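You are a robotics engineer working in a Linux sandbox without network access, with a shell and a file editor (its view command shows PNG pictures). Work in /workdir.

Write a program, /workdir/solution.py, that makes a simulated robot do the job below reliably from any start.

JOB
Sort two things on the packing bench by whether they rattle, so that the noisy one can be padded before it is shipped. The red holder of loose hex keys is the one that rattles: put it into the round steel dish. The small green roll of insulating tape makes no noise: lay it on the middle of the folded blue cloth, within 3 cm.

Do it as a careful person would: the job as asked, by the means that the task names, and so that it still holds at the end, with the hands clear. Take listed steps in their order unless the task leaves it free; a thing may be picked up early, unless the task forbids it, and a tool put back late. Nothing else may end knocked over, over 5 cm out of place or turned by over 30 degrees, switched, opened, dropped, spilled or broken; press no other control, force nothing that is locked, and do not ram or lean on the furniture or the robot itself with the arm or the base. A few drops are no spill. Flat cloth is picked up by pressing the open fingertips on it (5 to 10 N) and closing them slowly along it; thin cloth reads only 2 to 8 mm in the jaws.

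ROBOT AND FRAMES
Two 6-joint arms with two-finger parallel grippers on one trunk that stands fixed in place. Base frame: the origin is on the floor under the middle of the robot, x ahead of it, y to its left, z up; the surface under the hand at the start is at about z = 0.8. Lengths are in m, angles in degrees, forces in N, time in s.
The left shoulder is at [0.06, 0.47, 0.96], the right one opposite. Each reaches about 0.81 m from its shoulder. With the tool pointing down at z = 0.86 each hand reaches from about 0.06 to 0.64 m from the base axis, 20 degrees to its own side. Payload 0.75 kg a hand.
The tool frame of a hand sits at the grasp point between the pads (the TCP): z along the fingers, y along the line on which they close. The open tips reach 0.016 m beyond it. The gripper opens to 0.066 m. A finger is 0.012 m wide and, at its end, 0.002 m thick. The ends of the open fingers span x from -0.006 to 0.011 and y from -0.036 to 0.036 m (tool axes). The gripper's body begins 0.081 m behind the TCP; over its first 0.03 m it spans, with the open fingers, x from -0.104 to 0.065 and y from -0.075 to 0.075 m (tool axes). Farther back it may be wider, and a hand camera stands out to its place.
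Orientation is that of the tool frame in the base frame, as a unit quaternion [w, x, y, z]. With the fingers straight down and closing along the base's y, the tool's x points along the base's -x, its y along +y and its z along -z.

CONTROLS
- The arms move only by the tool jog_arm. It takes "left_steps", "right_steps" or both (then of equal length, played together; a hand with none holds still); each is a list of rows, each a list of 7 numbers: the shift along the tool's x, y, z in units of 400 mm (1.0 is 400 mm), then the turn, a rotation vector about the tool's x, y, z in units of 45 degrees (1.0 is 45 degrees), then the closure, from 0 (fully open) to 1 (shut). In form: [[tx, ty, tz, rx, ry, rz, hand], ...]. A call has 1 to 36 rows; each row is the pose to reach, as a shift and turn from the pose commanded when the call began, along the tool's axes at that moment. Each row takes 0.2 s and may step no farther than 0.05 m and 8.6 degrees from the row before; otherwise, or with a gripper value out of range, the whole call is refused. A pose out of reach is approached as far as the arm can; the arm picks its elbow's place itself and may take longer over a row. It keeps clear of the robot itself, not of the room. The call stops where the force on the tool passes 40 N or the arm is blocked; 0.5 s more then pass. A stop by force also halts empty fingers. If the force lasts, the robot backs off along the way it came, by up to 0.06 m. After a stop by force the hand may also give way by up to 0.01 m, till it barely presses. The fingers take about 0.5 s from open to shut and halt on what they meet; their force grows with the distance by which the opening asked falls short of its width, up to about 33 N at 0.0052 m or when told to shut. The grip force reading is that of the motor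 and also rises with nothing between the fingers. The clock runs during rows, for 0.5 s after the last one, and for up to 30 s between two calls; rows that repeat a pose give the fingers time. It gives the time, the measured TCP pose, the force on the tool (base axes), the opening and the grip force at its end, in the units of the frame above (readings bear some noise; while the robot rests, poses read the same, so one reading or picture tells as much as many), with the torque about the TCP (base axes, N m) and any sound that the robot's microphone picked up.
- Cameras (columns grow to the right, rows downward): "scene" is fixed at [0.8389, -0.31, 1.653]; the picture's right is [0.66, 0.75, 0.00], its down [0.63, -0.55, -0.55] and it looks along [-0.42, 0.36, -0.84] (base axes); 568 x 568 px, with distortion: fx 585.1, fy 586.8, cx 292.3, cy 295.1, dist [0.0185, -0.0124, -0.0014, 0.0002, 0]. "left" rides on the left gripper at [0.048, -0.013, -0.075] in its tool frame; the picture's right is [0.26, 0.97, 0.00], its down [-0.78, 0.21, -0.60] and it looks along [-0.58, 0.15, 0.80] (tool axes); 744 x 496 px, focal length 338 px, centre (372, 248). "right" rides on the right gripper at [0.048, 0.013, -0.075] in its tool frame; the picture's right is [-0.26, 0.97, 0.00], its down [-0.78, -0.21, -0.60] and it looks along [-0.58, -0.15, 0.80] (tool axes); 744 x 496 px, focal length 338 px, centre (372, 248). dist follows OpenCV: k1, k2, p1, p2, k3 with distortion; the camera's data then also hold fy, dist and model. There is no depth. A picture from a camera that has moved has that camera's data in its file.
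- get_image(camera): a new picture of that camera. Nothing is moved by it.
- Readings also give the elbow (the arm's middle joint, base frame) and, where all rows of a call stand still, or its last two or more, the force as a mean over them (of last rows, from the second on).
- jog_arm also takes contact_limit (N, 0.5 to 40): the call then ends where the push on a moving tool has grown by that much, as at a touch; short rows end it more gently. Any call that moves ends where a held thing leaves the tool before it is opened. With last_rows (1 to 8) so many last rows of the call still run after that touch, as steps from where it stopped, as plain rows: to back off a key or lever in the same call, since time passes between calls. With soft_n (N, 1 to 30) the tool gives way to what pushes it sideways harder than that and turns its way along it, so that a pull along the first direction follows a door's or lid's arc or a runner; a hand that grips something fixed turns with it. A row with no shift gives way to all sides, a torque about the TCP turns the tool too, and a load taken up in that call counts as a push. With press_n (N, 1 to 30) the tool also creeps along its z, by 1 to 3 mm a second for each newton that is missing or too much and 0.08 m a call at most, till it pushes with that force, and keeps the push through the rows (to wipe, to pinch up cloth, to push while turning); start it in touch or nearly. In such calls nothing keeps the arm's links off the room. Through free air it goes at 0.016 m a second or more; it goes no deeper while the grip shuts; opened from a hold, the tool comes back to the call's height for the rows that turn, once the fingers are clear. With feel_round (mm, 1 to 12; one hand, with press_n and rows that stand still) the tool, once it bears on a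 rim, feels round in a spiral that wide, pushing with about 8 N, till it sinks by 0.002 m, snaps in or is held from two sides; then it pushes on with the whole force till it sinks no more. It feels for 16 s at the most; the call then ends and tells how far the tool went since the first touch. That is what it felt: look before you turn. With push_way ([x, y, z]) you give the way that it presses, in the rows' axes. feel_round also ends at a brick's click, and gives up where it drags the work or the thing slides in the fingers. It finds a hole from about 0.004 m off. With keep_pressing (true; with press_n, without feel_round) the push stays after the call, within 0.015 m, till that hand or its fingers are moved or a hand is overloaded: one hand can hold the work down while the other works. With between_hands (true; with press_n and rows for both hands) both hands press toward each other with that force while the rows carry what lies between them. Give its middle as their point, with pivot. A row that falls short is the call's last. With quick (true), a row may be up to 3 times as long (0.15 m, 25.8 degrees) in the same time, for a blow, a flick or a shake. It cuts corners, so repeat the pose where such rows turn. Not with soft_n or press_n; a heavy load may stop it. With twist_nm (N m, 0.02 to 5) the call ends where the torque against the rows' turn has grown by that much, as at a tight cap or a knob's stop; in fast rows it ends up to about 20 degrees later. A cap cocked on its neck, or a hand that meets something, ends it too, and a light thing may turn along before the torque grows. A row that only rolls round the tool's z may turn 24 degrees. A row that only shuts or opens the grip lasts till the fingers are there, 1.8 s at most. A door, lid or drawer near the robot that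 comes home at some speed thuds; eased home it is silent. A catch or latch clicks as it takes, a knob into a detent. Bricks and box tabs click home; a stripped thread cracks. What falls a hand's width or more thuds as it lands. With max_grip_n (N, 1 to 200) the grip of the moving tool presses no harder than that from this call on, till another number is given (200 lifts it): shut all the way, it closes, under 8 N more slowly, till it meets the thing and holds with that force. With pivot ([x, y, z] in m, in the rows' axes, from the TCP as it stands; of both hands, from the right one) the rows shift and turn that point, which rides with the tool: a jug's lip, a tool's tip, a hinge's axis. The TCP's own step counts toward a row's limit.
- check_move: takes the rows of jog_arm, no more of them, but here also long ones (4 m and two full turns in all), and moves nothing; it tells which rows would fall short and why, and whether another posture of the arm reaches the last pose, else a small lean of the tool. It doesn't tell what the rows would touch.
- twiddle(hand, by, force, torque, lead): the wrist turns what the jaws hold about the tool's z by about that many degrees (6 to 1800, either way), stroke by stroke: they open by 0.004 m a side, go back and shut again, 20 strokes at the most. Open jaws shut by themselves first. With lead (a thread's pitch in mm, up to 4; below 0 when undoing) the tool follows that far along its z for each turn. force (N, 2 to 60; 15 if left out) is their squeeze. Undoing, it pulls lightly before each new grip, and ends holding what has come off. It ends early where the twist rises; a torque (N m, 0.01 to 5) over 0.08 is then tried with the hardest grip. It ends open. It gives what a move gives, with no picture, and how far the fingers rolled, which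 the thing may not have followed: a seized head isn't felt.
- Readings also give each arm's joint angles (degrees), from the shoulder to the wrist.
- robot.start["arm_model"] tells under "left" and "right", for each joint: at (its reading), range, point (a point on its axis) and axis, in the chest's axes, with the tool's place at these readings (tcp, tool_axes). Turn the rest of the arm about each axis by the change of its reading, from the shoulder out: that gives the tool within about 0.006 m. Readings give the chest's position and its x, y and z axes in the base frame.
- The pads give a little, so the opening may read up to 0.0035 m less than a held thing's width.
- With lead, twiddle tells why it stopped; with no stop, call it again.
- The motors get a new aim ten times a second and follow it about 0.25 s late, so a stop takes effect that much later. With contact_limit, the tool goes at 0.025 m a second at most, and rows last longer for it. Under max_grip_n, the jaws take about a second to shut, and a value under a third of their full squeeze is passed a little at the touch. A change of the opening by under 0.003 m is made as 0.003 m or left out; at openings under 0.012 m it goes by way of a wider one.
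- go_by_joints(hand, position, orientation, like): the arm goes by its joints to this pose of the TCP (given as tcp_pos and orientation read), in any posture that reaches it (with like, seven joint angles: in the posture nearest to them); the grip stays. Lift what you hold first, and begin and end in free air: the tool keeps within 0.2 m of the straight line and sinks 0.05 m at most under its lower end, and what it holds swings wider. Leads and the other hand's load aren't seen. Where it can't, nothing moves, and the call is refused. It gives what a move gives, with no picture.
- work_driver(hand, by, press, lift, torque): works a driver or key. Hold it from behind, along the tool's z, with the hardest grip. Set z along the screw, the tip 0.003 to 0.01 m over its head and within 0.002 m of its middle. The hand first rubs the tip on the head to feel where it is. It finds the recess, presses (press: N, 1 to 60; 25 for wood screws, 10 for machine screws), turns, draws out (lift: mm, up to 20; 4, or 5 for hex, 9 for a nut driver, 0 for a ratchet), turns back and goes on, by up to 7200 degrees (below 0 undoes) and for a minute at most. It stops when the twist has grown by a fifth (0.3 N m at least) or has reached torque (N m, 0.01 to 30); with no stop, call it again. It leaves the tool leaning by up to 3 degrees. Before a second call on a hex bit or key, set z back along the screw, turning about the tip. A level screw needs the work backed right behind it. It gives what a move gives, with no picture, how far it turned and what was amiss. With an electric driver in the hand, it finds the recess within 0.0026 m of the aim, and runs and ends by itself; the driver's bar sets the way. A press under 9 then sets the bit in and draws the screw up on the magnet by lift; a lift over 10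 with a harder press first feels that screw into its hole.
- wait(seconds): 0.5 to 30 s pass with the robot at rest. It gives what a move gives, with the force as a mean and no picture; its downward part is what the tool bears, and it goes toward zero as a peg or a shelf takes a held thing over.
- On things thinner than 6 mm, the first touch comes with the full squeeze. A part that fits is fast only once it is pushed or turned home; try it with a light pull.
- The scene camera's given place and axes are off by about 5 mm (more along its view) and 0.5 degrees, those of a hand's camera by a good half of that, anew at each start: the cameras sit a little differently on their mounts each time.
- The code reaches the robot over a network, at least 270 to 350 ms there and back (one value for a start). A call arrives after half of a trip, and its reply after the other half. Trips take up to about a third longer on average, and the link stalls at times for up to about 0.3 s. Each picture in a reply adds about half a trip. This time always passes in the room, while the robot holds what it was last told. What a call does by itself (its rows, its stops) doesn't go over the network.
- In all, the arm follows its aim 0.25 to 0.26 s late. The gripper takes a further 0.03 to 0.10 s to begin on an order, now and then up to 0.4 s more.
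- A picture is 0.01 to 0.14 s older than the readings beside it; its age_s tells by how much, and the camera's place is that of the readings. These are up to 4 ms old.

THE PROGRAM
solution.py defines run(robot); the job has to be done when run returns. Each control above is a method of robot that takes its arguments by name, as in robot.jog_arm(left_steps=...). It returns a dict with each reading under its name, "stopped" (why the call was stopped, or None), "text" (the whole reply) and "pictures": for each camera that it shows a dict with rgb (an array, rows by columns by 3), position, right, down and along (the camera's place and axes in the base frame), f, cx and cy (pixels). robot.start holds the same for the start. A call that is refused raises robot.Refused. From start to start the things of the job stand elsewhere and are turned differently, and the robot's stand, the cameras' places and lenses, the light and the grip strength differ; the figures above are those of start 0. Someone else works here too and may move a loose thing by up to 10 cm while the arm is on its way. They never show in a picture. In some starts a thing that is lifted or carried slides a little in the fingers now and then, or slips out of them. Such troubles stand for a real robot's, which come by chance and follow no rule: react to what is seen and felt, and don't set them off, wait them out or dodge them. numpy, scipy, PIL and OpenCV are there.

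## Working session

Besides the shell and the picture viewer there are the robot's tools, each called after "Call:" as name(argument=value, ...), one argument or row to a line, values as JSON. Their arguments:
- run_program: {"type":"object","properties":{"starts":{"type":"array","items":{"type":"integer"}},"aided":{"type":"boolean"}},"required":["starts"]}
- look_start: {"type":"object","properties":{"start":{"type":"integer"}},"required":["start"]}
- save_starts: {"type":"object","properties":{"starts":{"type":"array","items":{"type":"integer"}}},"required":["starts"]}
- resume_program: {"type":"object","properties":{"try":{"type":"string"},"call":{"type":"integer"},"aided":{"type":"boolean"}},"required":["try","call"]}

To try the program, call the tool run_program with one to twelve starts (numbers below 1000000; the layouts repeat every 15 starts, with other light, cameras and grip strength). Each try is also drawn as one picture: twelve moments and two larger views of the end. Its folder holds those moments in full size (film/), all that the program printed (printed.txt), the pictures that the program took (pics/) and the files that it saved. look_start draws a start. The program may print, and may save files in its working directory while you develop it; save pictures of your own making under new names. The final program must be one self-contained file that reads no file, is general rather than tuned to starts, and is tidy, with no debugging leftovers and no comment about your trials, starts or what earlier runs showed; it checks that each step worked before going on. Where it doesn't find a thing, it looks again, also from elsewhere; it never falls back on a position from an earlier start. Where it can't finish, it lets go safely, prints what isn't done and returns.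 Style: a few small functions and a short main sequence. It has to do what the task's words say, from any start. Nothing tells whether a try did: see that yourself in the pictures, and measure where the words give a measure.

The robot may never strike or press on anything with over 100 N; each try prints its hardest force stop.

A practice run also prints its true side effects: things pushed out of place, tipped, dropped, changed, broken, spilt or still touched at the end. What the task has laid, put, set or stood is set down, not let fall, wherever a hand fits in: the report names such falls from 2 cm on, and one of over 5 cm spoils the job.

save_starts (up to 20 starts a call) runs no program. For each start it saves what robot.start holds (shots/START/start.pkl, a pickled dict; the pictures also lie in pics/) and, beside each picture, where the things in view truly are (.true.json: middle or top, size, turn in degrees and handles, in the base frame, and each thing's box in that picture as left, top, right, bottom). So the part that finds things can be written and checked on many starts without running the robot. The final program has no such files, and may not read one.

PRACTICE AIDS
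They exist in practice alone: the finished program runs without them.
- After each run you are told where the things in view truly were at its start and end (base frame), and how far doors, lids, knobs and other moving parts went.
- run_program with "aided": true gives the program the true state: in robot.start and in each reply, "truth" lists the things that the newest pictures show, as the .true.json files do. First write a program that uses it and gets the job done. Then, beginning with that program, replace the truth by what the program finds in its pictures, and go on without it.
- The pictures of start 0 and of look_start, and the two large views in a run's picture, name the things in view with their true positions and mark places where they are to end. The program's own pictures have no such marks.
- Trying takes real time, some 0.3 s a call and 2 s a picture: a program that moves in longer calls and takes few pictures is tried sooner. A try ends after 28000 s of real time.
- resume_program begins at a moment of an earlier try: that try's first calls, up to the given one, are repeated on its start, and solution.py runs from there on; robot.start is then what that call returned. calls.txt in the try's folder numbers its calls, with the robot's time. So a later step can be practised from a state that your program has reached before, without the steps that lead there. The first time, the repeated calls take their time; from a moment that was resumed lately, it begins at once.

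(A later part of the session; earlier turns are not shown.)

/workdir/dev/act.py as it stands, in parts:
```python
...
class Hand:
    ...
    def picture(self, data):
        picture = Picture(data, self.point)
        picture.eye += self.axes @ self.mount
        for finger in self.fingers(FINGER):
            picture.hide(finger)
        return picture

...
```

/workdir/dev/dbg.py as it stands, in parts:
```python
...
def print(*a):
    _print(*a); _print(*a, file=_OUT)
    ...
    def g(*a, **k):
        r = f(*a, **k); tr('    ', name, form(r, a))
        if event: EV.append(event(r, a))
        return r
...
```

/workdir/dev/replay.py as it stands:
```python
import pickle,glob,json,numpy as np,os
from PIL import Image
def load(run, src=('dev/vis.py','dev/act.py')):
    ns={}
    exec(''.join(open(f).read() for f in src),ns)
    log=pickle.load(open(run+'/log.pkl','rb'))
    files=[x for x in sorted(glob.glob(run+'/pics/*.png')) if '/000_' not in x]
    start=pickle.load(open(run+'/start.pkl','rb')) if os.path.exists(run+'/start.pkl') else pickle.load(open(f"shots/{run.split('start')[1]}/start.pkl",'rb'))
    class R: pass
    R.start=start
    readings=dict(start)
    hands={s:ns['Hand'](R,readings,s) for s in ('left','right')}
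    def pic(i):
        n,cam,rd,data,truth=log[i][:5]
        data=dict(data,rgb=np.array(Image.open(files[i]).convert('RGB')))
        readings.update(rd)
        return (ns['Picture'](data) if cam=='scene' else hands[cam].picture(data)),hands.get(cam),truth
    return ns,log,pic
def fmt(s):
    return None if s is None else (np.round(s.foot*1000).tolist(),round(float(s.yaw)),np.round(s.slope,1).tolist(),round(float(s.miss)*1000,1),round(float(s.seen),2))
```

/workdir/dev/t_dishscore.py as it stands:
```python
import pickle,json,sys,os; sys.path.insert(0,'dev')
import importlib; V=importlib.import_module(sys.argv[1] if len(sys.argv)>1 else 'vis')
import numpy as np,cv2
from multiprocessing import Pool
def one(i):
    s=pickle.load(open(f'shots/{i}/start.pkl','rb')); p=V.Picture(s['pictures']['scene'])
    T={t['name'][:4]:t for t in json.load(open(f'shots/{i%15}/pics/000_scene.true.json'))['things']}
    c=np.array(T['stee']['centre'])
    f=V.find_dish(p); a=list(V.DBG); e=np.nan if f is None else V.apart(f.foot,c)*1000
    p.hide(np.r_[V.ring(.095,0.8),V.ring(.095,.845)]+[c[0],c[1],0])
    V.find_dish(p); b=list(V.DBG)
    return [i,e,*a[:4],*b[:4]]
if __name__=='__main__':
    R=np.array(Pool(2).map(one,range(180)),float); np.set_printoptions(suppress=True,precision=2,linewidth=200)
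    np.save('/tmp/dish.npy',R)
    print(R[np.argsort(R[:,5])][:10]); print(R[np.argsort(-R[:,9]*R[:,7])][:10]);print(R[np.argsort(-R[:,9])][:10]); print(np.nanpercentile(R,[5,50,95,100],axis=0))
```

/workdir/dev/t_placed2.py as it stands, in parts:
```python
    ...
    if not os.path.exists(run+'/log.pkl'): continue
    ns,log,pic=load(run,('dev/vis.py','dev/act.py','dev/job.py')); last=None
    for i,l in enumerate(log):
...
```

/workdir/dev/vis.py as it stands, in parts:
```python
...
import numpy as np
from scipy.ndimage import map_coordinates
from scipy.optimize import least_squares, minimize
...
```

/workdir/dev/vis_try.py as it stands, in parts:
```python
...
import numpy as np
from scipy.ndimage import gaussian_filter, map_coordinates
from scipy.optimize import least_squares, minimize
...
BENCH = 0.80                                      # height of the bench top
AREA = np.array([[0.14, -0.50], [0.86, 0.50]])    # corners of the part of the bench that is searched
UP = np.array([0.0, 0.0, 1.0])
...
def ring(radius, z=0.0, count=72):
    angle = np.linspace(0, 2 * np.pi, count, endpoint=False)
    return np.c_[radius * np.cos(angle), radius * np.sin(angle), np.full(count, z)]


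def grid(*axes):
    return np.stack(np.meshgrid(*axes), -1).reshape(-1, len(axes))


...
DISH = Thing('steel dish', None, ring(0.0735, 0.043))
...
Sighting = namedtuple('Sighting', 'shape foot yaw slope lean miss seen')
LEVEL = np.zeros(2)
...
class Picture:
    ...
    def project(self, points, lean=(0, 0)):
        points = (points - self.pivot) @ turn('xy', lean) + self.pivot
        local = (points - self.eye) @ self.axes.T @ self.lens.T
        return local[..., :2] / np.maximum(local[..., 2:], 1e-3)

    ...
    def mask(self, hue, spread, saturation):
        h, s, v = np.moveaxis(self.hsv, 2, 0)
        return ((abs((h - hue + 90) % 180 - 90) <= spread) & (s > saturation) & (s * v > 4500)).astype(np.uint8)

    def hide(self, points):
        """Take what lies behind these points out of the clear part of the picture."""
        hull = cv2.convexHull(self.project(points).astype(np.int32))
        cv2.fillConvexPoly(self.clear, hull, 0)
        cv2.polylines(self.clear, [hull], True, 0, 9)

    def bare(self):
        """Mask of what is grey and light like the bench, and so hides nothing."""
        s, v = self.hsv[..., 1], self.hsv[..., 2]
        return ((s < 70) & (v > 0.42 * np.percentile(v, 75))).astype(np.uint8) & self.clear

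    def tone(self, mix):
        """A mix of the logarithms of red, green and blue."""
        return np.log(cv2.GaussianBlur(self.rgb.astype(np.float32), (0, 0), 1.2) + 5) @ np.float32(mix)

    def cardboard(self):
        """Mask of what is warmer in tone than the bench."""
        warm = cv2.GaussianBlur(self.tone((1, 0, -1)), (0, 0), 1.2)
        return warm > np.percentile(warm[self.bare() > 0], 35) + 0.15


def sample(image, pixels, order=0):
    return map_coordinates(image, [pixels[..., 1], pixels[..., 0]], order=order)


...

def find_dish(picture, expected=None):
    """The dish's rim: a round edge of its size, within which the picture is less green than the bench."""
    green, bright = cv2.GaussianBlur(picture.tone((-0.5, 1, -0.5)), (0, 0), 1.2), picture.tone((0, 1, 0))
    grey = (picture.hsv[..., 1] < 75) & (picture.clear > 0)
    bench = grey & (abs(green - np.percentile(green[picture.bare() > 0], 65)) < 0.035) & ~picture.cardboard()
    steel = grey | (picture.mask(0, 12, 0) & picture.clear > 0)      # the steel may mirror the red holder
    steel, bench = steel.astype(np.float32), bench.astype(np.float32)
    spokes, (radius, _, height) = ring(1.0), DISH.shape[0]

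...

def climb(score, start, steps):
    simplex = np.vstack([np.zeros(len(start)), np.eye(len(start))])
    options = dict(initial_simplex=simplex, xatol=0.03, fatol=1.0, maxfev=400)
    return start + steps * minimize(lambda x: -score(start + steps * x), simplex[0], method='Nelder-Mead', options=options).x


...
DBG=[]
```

```bash
cd /workdir && python - <<'EOF'
import numpy as np
np.set_printoptions(suppress=True,precision=2,linewidth=200)
R=np.load('/tmp/dish.npy')
t=R[:,2]+R[:,5]*R[:,3]; f=R[:,6]+R[:,9]*R[:,7]
print('scene true',np.sort(t)[:12],'false',np.sort(f)[-12:]); print(R[122])
H=np.load('/tmp/dh.npy')
for kind,name in ((0,'scene'),(1,'hand free'),(2,'hand held')):
    h=H[H[:,3]==kind]; tot=h[:,6]+h[:,9]*h[:,7]; good=h[:,5]<(30 if kind==0 else 22)
    print(name,len(h),'accepted',h[:,4].sum(),'good',good.sum(),'acc&bad',((h[:,4]>0)&~good).sum())
    h=np.c_[h,tot,tot/np.maximum(h[:,7],.01)]
    print(' good, low:'); print(h[good][np.argsort(tot[good])][:12]); print(' bad, high:'); print(h[~good][np.argsort(-tot[~good])][:12])
EOF
```

```text
scene true [0.91 1.01 1.02 1.02 1.06 1.06 1.18 1.19 1.22 1.22 1.24 1.25] false [0.67 0.68 0.68 0.69 0.69 0.69 0.7  0.7  0.71 0.75 0.8  0.87]
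[122.      nan   0.65   1.     0.65   0.79   0.29   0.41   0.7    0.34]
scene 161 accepted 156.0 good 157 acc&bad 1
 good, low:
[[ 10.    22.     0.     0.     1.     4.9    0.54   0.56   0.97   0.63   0.89   1.6 ]
 [ 24.   122.    10.     0.     0.    23.4    0.48   0.92   0.53   0.5    0.94   1.02]
 [ 24.    80.     7.     0.     1.    13.25   0.54   0.58   0.92   0.69   0.94   1.61]
 [ 24.    80.     0.     0.     1.    13.08   0.56   0.58   0.96   0.77   1.01   1.73]
 [ 24.    70.     0.     0.     1.     1.59   0.58   0.54   1.08   0.8    1.01   1.88]
 [ 17.    70.     0.     0.     1.     1.53   0.58   0.54   1.08   0.8    1.01   1.88]
 [ 10.    22.    16.     0.     1.     4.55   0.64   0.53   1.22   0.71   1.01   1.92]
 [ 10.    22.     8.     0.     1.     4.4    0.64   0.53   1.2    0.71   1.02   1.91]
 [ 24.    80.     9.     0.     1.    13.59   0.69   0.58   1.18   0.8    1.15   1.98]
 [ 24.    80.    18.     0.     1.    14.1    0.7    0.58   1.2    0.8    1.16   2.  ]
 [ 17.    70.     6.     0.     1.     2.62   0.73   0.54   1.36   0.85   1.18   2.21]
 [ 24.   122.    12.     0.     1.    22.52   0.6    0.83   0.73   0.71   1.2    1.44]]
 bad, high:
[[ 24.    89.     6.     0.     1.   156.04   0.56   0.68   0.82   0.51   0.91   1.33]
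 [ 24.    89.     0.     0.     0.    61.52   0.47   0.77   0.61   0.24   0.65   0.85]
 [ 17.    70.     4.     0.     0.   250.97   0.43   0.77   0.55   0.26   0.63   0.82]
 [ 24.    70.     5.     0.     0.   264.09   0.43   0.77   0.56   0.2    0.59   0.76]]
hand free 51 accepted 26.0 good 25 acc&bad 1
 good, low:
[[ 24.    89.     1.     1.     1.     5.69   0.53   0.4    1.32   0.76   0.84   2.08]
 [ 24.    89.    19.     1.     1.     8.69   0.56   0.4    1.39   0.78   0.87   2.17]
 [ 24.    89.     9.     1.     1.    11.78   0.59   0.42   1.41   0.77   0.9    2.17]
 [ 16.    40.    21.     1.     1.    19.91   0.69   0.46   1.5    0.9    1.1    2.4 ]
 [ 16.    40.    11.     1.     1.    10.82   0.7    0.66   1.07   0.79   1.22   1.86]
 [ 16.    40.     3.     1.     1.    16.73   0.76   0.69   1.1    0.79   1.3    1.88]
 [ 24.   122.     3.     1.     1.     4.44   0.66   1.     0.66   0.79   1.44   1.44]
 [ 16.    33.    25.     1.     1.     9.96   1.     0.69   1.46   0.78   1.54   2.23]
 [ 16.    33.    12.     1.     1.    10.19   0.99   0.7    1.4    0.79   1.55   2.19]
 [ 24.    80.     1.     1.     1.     8.06   0.84   0.96   0.87   0.75   1.55   1.62]
 [ 16.    33.     2.     1.     1.    11.51   1.04   0.71   1.47   0.8    1.61   2.27]
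 [ 24.    80.    10.     1.     1.     6.05   1.06   0.94   1.13   0.8    1.81   1.92]]
 bad, high:
[[ 16.    40.    36.     1.     1.    23.87   0.83   0.63   1.31   0.82   1.34   2.13]
 [ 16.    43.     2.     1.     0.   456.32   0.37   0.74   0.5    0.55   0.77   1.05]
 [ 16.    32.     2.     1.     0.   443.14   0.4    0.92   0.43   0.4    0.77   0.83]
 [ 24.   122.     1.     1.     0.   468.28   0.25   1.     0.25   0.51   0.77   0.77]
 [ 16.    43.    37.     1.     0.   454.33   0.35   0.73   0.48   0.57   0.76   1.05]
 [ 16.    43.    13.     1.     0.   457.39   0.35   0.74   0.47   0.53   0.74   1.  ]
 [ 24.   122.     2.     1.     0.   478.84   0.29   1.     0.29   0.45   0.74   0.74]
 [ 16.    32.    34.     1.     0.   439.19   0.32   0.91   0.35   0.4    0.69   0.76]
 [ 16.    40.    10.     1.     0.   524.46   0.3    0.88   0.35   0.43   0.68   0.78]
 [ 16.    32.     1.     1.     0.   490.04   0.25   0.97   0.26   0.44   0.68   0.7 ]
 [ 16.    40.     2.     1.     0.   542.51   0.33   0.83   0.4    0.41   0.68   0.81]
 [ 16.    32.    11.     1.     0.   470.     0.32   0.9    0.36   0.39   0.67   0.75]]
hand held 95 accepted 65.0 good 75 acc&bad 3
 good, low:
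[[ 24.   122.     9.     2.     0.    18.47   0.05   0.11   0.48   0.1    0.06   0.58]
 [ 13.    15.    11.     2.     0.    19.02   0.06   0.08   0.77   0.34   0.09   1.1 ]
 [ 10.    21.    18.     2.     0.    13.13   0.09   0.08   1.1    0.43   0.12   1.53]
 [ 24.    74.     3.     2.     0.    15.98   0.12   0.08   1.51   0.81   0.19   2.32]
 [ 17.    62.     3.     2.     0.     5.71   0.13   0.08   1.5    0.81   0.19   2.31]
 [ 24.   107.     5.     2.     0.     5.94   0.15   0.11   1.39   0.74   0.24   2.14]
 [ 10.     2.     3.     2.     0.     3.42   0.16   0.11   1.4    0.74   0.24   2.14]
 [ 13.    17.    12.     2.     0.     8.69   0.17   0.12   1.39   0.58   0.25   1.98]
 [ 10.    18.     6.     2.     0.     1.7    0.16   0.1    1.6    0.96   0.25   2.56]
 [ 17.    65.     5.     2.     0.     8.58   0.17   0.11   1.53   0.72   0.25   2.25]
 [ 24.    81.     5.     2.     0.    11.32   0.19   0.12   1.54   0.67   0.28   2.21]
 [ 10.    17.     3.     2.     0.     4.56   0.19   0.12   1.54   0.74   0.29   2.28]]
 bad, high:
[[ 24.    76.     3.     2.     1.    40.93   0.55   0.53   1.04   0.47   0.8    1.51]
 [ 17.    61.     4.     2.     1.    40.6    0.51   0.5    1.02   0.43   0.72   1.45]
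 [ 10.    16.     3.     2.     0.    30.73   0.47   0.49   0.96   0.41   0.67   1.38]
 [ 13.    16.    10.     2.     0.    30.02   0.42   0.46   0.91   0.34   0.57   1.26]
 [ 17.    61.     6.     2.     1.    50.44   0.36   0.36   1.     0.31   0.47   1.32]
 [ 24.   172.     3.     2.     0.    41.98   0.26   0.29   0.89   0.23   0.32   1.11]
 [ 24.   110.     6.     2.     0.   130.77   0.19   0.19   1.02   0.56   0.3    1.58]
 [ 10.    22.     6.     2.     0.    39.4    0.2    0.45   0.46   0.17   0.28   0.63]
 [ 10.    27.     3.     2.     0.    29.25   0.17   0.17   1.02   0.5    0.25   1.52]
 [ 24.    95.     4.     2.     0.   134.74   0.16   0.18   0.89   0.52   0.25   1.41]
 [ 17.    67.     4.     2.     0.   139.14   0.17   0.11   1.54   0.59   0.24   2.13]
 [ 13.    23.    11.     2.     0.    23.48   0.14   0.1    1.41   0.78   0.21   2.18]]
```

```bash
cd /workdir && cat > /tmp/t2.py <<'EOF'
import sys; sys.path.insert(0,'dev')
from replay import *
import cv2
ims=[]
for run,i in (('024_start76',3),('017_start61',4),('017_start61',6),('024_start172',3),('024_start89',6),('016_start43',2)):
    ns,log,pic=load('runs/'+run,(sys.argv[1],'dev/act.py'))
    p,h,truth=pic(i); T={t['name'][:4]:t for t in truth}
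    c=np.array(T['stee']['centre']); t=np.array(T['hex ']['centre']); exp=None
    if h and t[2]>0.87:
        p.hide(ns['HOLDER'].shape@ns['turn']('z',T['hex ']['yaw']).T+t-[0,0,0.014])
        exp=ns['Sighting'](None,np.r_[c[:2],0.8],0,0,0,0,0)
    ns['find_dish'](p,exp); x=np.array(ns['DBG'][4:]); print(run,i,np.round(ns['DBG'],2))
    im=p.rgb.copy()
    cv2.polylines(im,[p.project(x[:3]+ns['ring'](.0735),x[3:]).astype(np.int32)],True,(255,0,255),1)
    cv2.polylines(im,[p.project(np.r_[c[:2],.843]+ns['ring'](.0735)).astype(np.int32)],True,(0,255,0),1)
    o=np.zeros((496,744,3),np.uint8); o[:496,:im.shape[1]]=im[-496:]; ims.append(cv2.resize(o,(620,413)))
Image.fromarray(np.vstack([np.hstack(ims[:3]),np.hstack(ims[3:])])).save('/tmp/m.png')
EOF
python /tmp/t2.py dev/vis_try.py
```

```text
024_start76 3 [ 0.55  0.53  1.04  0.47  0.58  0.11  0.85  1.02 -1.22]
017_start61 4 [0.51 0.5  1.02 0.43 0.58 0.11 0.84 1.67 0.47]
017_start61 6 [ 0.36  0.36  1.    0.31  0.65  0.07  0.84  1.75 -0.47]
024_start172 3 [ 0.26  0.29  0.89  0.23  0.58  0.14  0.84  0.43 -0.7 ]
024_start89 6 [0.56 0.68 0.82 0.51 0.41 0.3  0.84 0.   0.  ]
016_start43 2 [ 0.37  0.74  0.5   0.55  0.79 -0.28  0.84 -0.71  0.56]
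```

View /tmp/m.png

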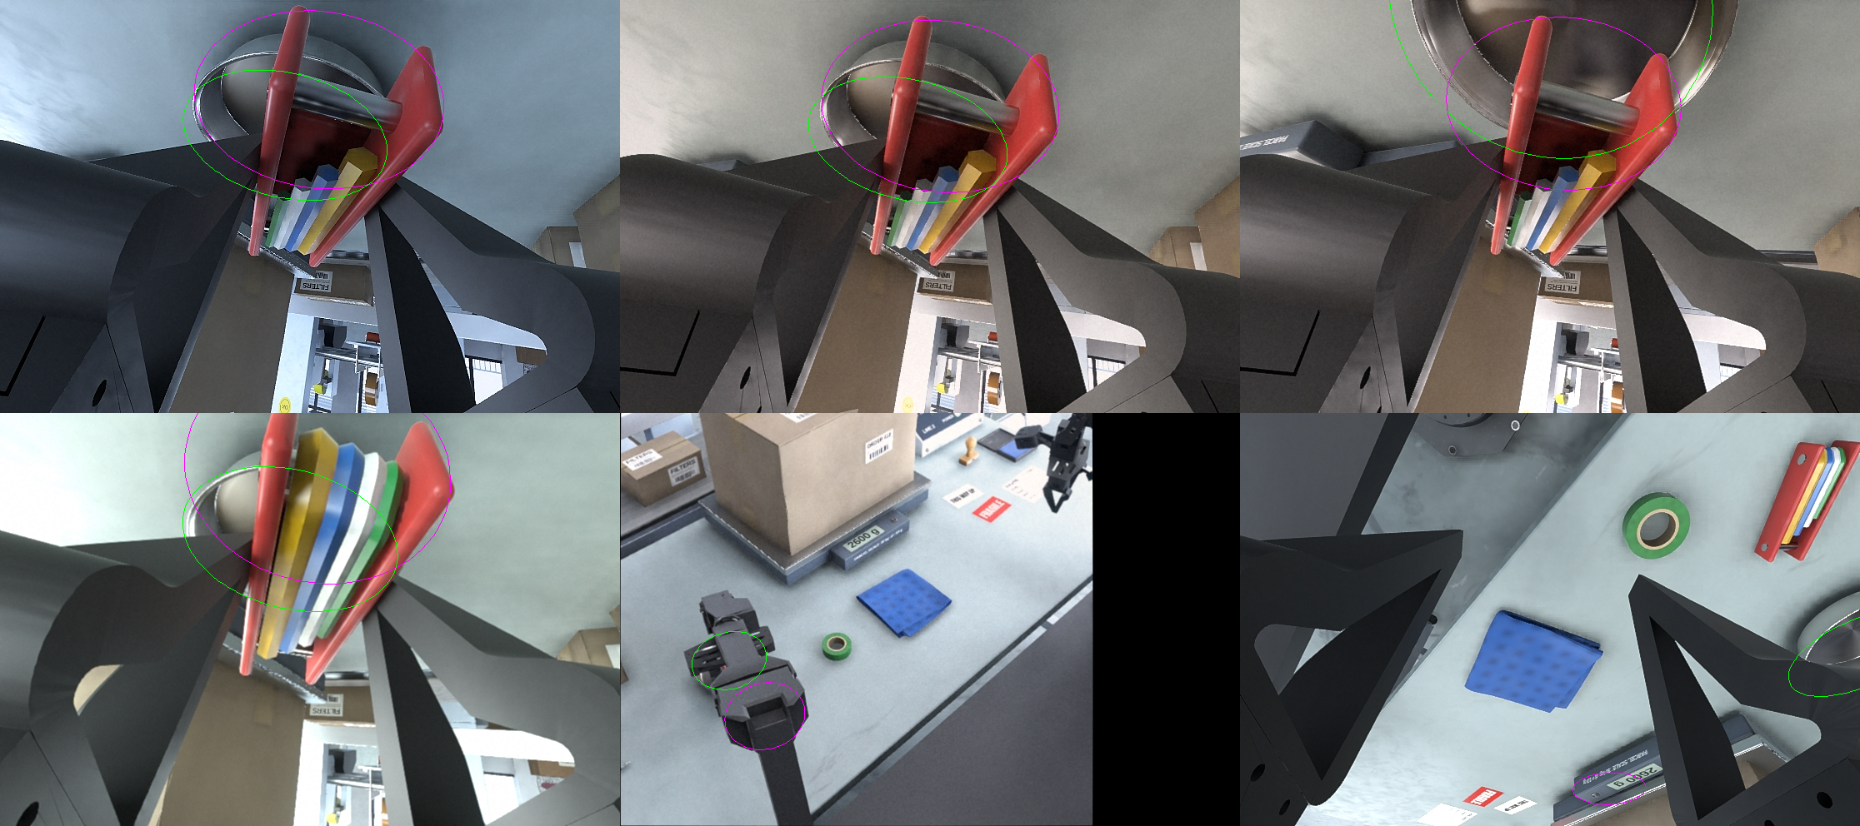

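```bash
cd /workdir && python - <<'EOF'
s=open('dev/vis.py').read()
a=s.index("def find_dish("); b=s.index("def climb(")
s=s[:a]+'''def edge_ways(image):
    """The way of the edges in an image: complex numbers of twice the slope's angle, of size 1 on a clear edge."""
    down, right = np.gradient(image)
    slope = (right + 1j * down) ** 2
    return gaussian_filter(slope, 1.5) / (gaussian_filter(abs(slope), 1.5) + 0.015 ** 2)


def find_dish(picture, expected=None):
    """The dish's rim: a round edge of its size, within which the picture is less green than the bench."""
    green, bright = cv2.GaussianBlur(picture.tone((-0.5, 1, -0.5)), (0, 0), 1.2), picture.tone((0, 1, 0))
    grey = (picture.hsv[..., 1] < 75) & (picture.clear > 0)
    bench = grey & (abs(green - np.percentile(green[picture.bare() > 0], 65)) < 0.035) & ~picture.cardboard()
    steel = grey | (picture.mask(0, 12, 0) & picture.clear > 0)      # the steel may mirror the red holder
    steel, bench, edges = steel.astype(np.float32), bench.astype(np.float32), edge_ways(bright)
    spokes, (radius, _, height) = ring(1.0), DISH.shape[0]

    def likeness(middle, gap, lean=(0, 0), order=1):
        outer, inner = (picture.project(middle + (radius + way) * spokes, lean) for way in (gap, -gap))
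        tint, light = (sample(image, outer, order) - sample(image, inner, order) for image in (green, bright))
        tangent = np.angle((np.roll(outer, 1, -2) - np.roll(outer, -1, -2)) @ [1, 1j])
        edge = -(sample(edges, (outer + inner) / 2, order) * np.exp(-2j * tangent)).real
        shown = sample(bench, outer, order) * sample(steel, inner, order)
        return shown * (np.clip(tint / 0.03, -1, 1) + np.clip(abs(light) / 0.2, 0, 1) + edge - 0.5), shown

    area = AREA if expected is None else expected.foot[:2] + [[-0.12], [0.12]]
    middles = grid(*(np.arange(low, high, 0.006) for low, high in area.T), [BENCH + height])
    scores = likeness(middles[:, None], 0.006, order=0)[0].mean(1)
    x = np.r_[middles[scores.argmax()], 0, 0]
    start, doubt = x, np.array([0.02, 0.02, picture.height_doubt, picture.lean_doubt, picture.lean_doubt])
    for gap in (0.006, 0.003):
        x = climb(lambda x: likeness(x[:3], gap, x[3:])[0].mean() - 0.015 * np.sum(((x - start) / doubt) ** 2),
                  x, np.minimum(doubt / 2, [gap, gap, gap, 2, 2]))
    score, shown = likeness(x[:3], 0.003, x[3:])
    DBG[:] = [score.mean(), shown.mean(), score.sum()/max(1,shown.sum()), (score > 1).mean(), *x]
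    least, clearness = (0.3, 1.5) if expected else (0.75, 1.2)
    if score.mean() < least or score.sum() < clearness * shown.sum():
        return None
    return Sighting(DISH.shape, x[:3] - height * UP, 0.0, LEVEL, x[3:], 0.0, shown.mean())


'''+s[b:]
s=s.replace("import map_coordinates","import gaussian_filter, map_coordinates")
open('dev/vis_try.py','w').write(s)
s=open('dev/t_dishhand.py').read()
s=s.replace("""            p.hide(ns['HOLDER'].shape@ns['turn']('z',T['hex ']['yaw']).T+t-[0,0,0.014])
""","""            g=ns['find_near'](p,ns['HOLDER'],ns['HOLDER'].shape,t-[0,0,0.014],T['hex ']['yaw'],(0,0))
            if g is None: continue
            p.hide(g.shape@ns['turn']('ZXY',[g.yaw,*g.slope]).T+g.foot)
""")
open('dev/t_dishhand.py','w').write(s)
EOF
cat > dev/t_dishrep.py <<'EOF'
import numpy as np
np.set_printoptions(suppress=True,precision=2,linewidth=200)
R=np.load('/tmp/dish.npy')
print('scene: i err | true: score shown clear goodshare | false'); print(R[np.argsort(R[:,2])][:8]); print(R[np.argsort(R[:,4])][:8]); print(R[np.argsort(-R[:,6])][:8]); print(np.nanpercentile(R,[5,50,95,100],axis=0))
H=np.load('/tmp/dh.npy')
for kind,name in ((0,'scene'),(1,'hand free'),(2,'hand held')):
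    h=H[H[:,3]==kind]; good=h[:,5]<(30 if kind==0 else 25)
    print(name,len(h),'accepted',h[:,4].sum(),'good',good.sum(),'acc&bad',((h[:,4]>0)&~good).sum(),'rms',np.sqrt((h[good&(h[:,4]>0),5]**2).mean()))
    print(' good, low:'); print(h[good][np.argsort(h[good,6])][:7]);print(h[good][np.argsort(h[good,8])][:5]); print(' bad, high:'); print(h[~good][np.argsort(-h[~good,6])][:7])
EOF
export OMP_NUM_THREADS=1 OPENBLAS_NUM_THREADS=1; time python dev/t_dishscore.py vis_try >/dev/null; time python dev/t_dishhand.py dev/vis_try.py 'runs/01[0367]_*' 'runs/024_*'; python dev/t_dishrep.py
```

```text
(307, 10)
scene: i err | true: score shown clear goodshare | false
[[ 22.     5.37   0.86   0.56   1.54   0.47   0.33   0.37   0.88   0.17]
 [ 80.    12.55   0.96   0.58   1.64   0.5    0.37   0.71   0.52   0.32]
 [ 20.     6.83   0.96   0.62   1.55   0.53   0.34   0.52   0.65   0.18]
 [ 70.     0.83   0.97   0.53   1.83   0.47   0.48   0.43   1.13   0.33]
 [153.     8.21   1.     0.65   1.55   0.56   0.46   0.52   0.89   0.29]
 [ 29.    12.53   1.     0.6    1.68   0.5    0.4    0.26   1.5    0.22]
 [116.     7.9    1.11   0.82   1.36   0.61   0.42   0.24   1.78   0.22]
 [162.    13.85   1.12   0.75   1.48   0.57   0.19   0.29   0.64   0.06]]
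[[117.      nan   1.16   1.     1.16   0.74   0.42   0.58   0.72   0.31]
 [ 77.      nan   1.17   1.     1.17   0.64   0.57   0.9    0.63   0.39]
 [123.     3.39   1.24   1.     1.24   0.71   0.45   0.69   0.65   0.32]
 [127.    20.69   1.25   0.99   1.26   0.6    0.37   0.27   1.38   0.18]
 [110.    10.08   1.27   1.     1.27   0.72   0.52   0.72   0.72   0.33]
 [ 12.    11.02   1.3    1.     1.3    0.65   0.5    0.48   1.04   0.31]
 [122.    23.21   1.34   1.     1.34   0.71   0.53   0.45   1.17   0.25]
 [ 99.    10.24   1.35   1.     1.35   0.74   0.25   0.54   0.45   0.22]]
[[137.    12.08   1.67   0.99   1.68   0.85   0.79   0.84   0.94   0.46]
 [ 89.     2.27   1.58   1.     1.58   0.86   0.75   0.81   0.92   0.43]
 [ 41.     4.04   1.82   1.     1.82   0.94   0.72   0.72   1.01   0.39]
 [132.     6.76   1.88   1.     1.88   0.97   0.69   0.91   0.76   0.4 ]
 [ 42.    14.47   1.59   1.     1.59   0.83   0.69   0.68   1.01   0.38]
 [119.     2.2    1.45   0.71   2.03   0.68   0.67   0.5    1.33   0.4 ]
 [175.     8.1    1.63   0.75   2.18   0.75   0.67   0.48   1.38   0.4 ]
 [  2.     2.51   1.67   0.83   2.     0.81   0.65   0.49   1.32   0.36]]
[[  8.95   1.88   1.15   0.69   1.36   0.58   0.34   0.32   0.52   0.19]
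 [ 89.5    6.99   1.82   1.     1.87   0.92   0.51   0.54   0.97   0.32]
 [170.05  16.01   2.13   1.     2.15   0.99   0.64   0.89   1.48   0.4 ]
 [179.    23.21   2.21   1.     2.21   1.     0.79   1.     1.86   0.46]]
scene 161 accepted 159.0 good 160 acc&bad 1 rms 9.94072369306481
 good, low:
[[ 24.    89.     0.     0.     0.    10.39   0.54   0.74   0.74   0.33]
 [ 17.    70.     4.     0.     1.     1.45   0.8    0.47   1.7    0.42]
 [ 24.    70.     5.     0.     1.     1.02   0.83   0.47   1.76   0.43]
 [ 10.    22.     0.     0.     1.     5.43   0.84   0.56   1.51   0.47]
 [ 24.   122.    10.     0.     0.    24.25   0.85   0.92   0.93   0.58]
 [ 24.    80.     7.     0.     1.    12.97   0.88   0.58   1.52   0.43]
 [ 24.    80.     0.     0.     1.    12.96   0.95   0.58   1.63   0.53]]
[[ 24.    89.     0.     0.     0.    10.39   0.54   0.74   0.74   0.33]
 [ 24.   122.    10.     0.     0.    24.25   0.85   0.92   0.93   0.58]
 [ 24.   110.     7.     0.     1.    10.04   1.25   1.     1.25   0.69]
 [ 10.    12.     0.     0.     1.    10.5    1.27   1.     1.27   0.65]
 [ 24.   122.     0.     0.     1.    22.8    1.28   1.     1.28   0.71]]
 bad, high:
[[ 24.    89.     6.     0.     1.   156.09   0.84   0.68   1.23   0.42]]
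hand free 51 accepted 26.0 good 26 acc&bad 0 rms 11.020174270370958
 good, low:
[[24.   89.   19.    1.    1.   11.48  0.82  0.4   2.06  0.39]
 [24.   89.    1.    1.    1.   10.61  0.83  0.42  1.96  0.4 ]
 [24.   89.    9.    1.    1.   12.47  0.85  0.42  2.03  0.4 ]
 [16.   40.   11.    1.    1.   15.69  1.18  0.66  1.79  0.56]
 [16.   40.    3.    1.    1.   15.22  1.21  0.68  1.78  0.57]
 [16.   40.   36.    1.    1.   17.09  1.29  0.66  1.95  0.62]
 [16.   40.   21.    1.    1.   19.51  1.32  0.66  2.    0.62]]
[[ 24.   122.     3.     1.     1.     3.82   1.34   1.     1.34   0.82]
 [ 24.    80.     1.     1.     1.     4.81   1.51   0.97   1.56   0.82]
 [ 16.    40.     3.     1.     1.    15.22   1.21   0.68   1.78   0.57]
 [ 16.    40.    11.     1.     1.    15.69   1.18   0.66   1.79   0.56]
 [ 24.    80.    19.     1.     1.     6.76   1.74   0.96   1.82   0.85]]
 bad, high:
[[ 16.    40.     9.     1.     0.   403.73   0.8    0.9    0.9    0.46]
 [ 16.    32.    34.     1.     0.   482.78   0.75   0.86   0.87   0.46]
 [ 16.    32.     2.     1.     0.   480.61   0.74   0.85   0.87   0.51]
 [ 16.    40.    10.     1.     0.   518.51   0.74   0.82   0.9    0.35]
 [ 16.    32.    11.     1.     0.   482.62   0.72   0.87   0.83   0.46]
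 [ 24.   122.     1.     1.     0.   473.48   0.7    1.     0.7    0.35]
 [ 16.    43.     2.     1.     0.   454.99   0.7    0.75   0.94   0.4 ]]
hand held 95 accepted 72.0 good 89 acc&bad 0 rms 9.997886633651474
 good, low:
[[ 24.   110.     6.     2.     0.    24.4    0.08   0.15   0.54   0.07]
 [ 24.   122.     9.     2.     0.    23.06   0.1    0.1    1.03   0.07]
 [ 10.    15.     5.     2.     0.    14.11   0.12   0.1    1.19   0.07]
 [ 16.    32.     6.     2.     0.     8.55   0.12   0.1    1.25   0.04]
 [ 10.    21.    18.     2.     0.    21.46   0.14   0.07   1.98   0.07]
 [ 17.    60.     3.     2.     0.     4.19   0.15   0.07   2.1    0.07]
 [ 10.    24.     7.     2.     0.     3.96   0.15   0.08   1.85   0.08]]
[[ 24.   110.     6.     2.     0.    24.4    0.08   0.15   0.54   0.07]
 [ 24.   122.     9.     2.     0.    23.06   0.1    0.1    1.03   0.07]
 [ 10.    15.     5.     2.     0.    14.11   0.12   0.1    1.19   0.07]
 [ 16.    32.     6.     2.     0.     8.55   0.12   0.1    1.25   0.04]
 [ 24.   107.     5.     2.     0.    14.26   0.22   0.14   1.61   0.1 ]]
 bad, high:
[[ 24.    61.     7.     2.     0.    27.73   0.5    0.51   0.97   0.28]
 [ 13.    18.    12.     2.     0.    39.15   0.17   0.08   1.98   0.07]
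 [ 24.    80.     6.     2.     0.    26.23   0.13   0.18   0.74   0.08]
 [ 13.    15.    11.     2.     0.    33.5    0.13   0.12   1.06   0.08]
 [ 10.    23.     5.     2.     0.   137.29   0.06   0.31   0.2    0.07]
 [ 10.    21.     4.     2.     0.   146.22   0.04   0.18   0.2    0.04]]
real	3m22.402s
user	4m58.236s
sys	1m29.808s

real	2m35.276s
user	3m37.581s
sys	1m6.218s
```

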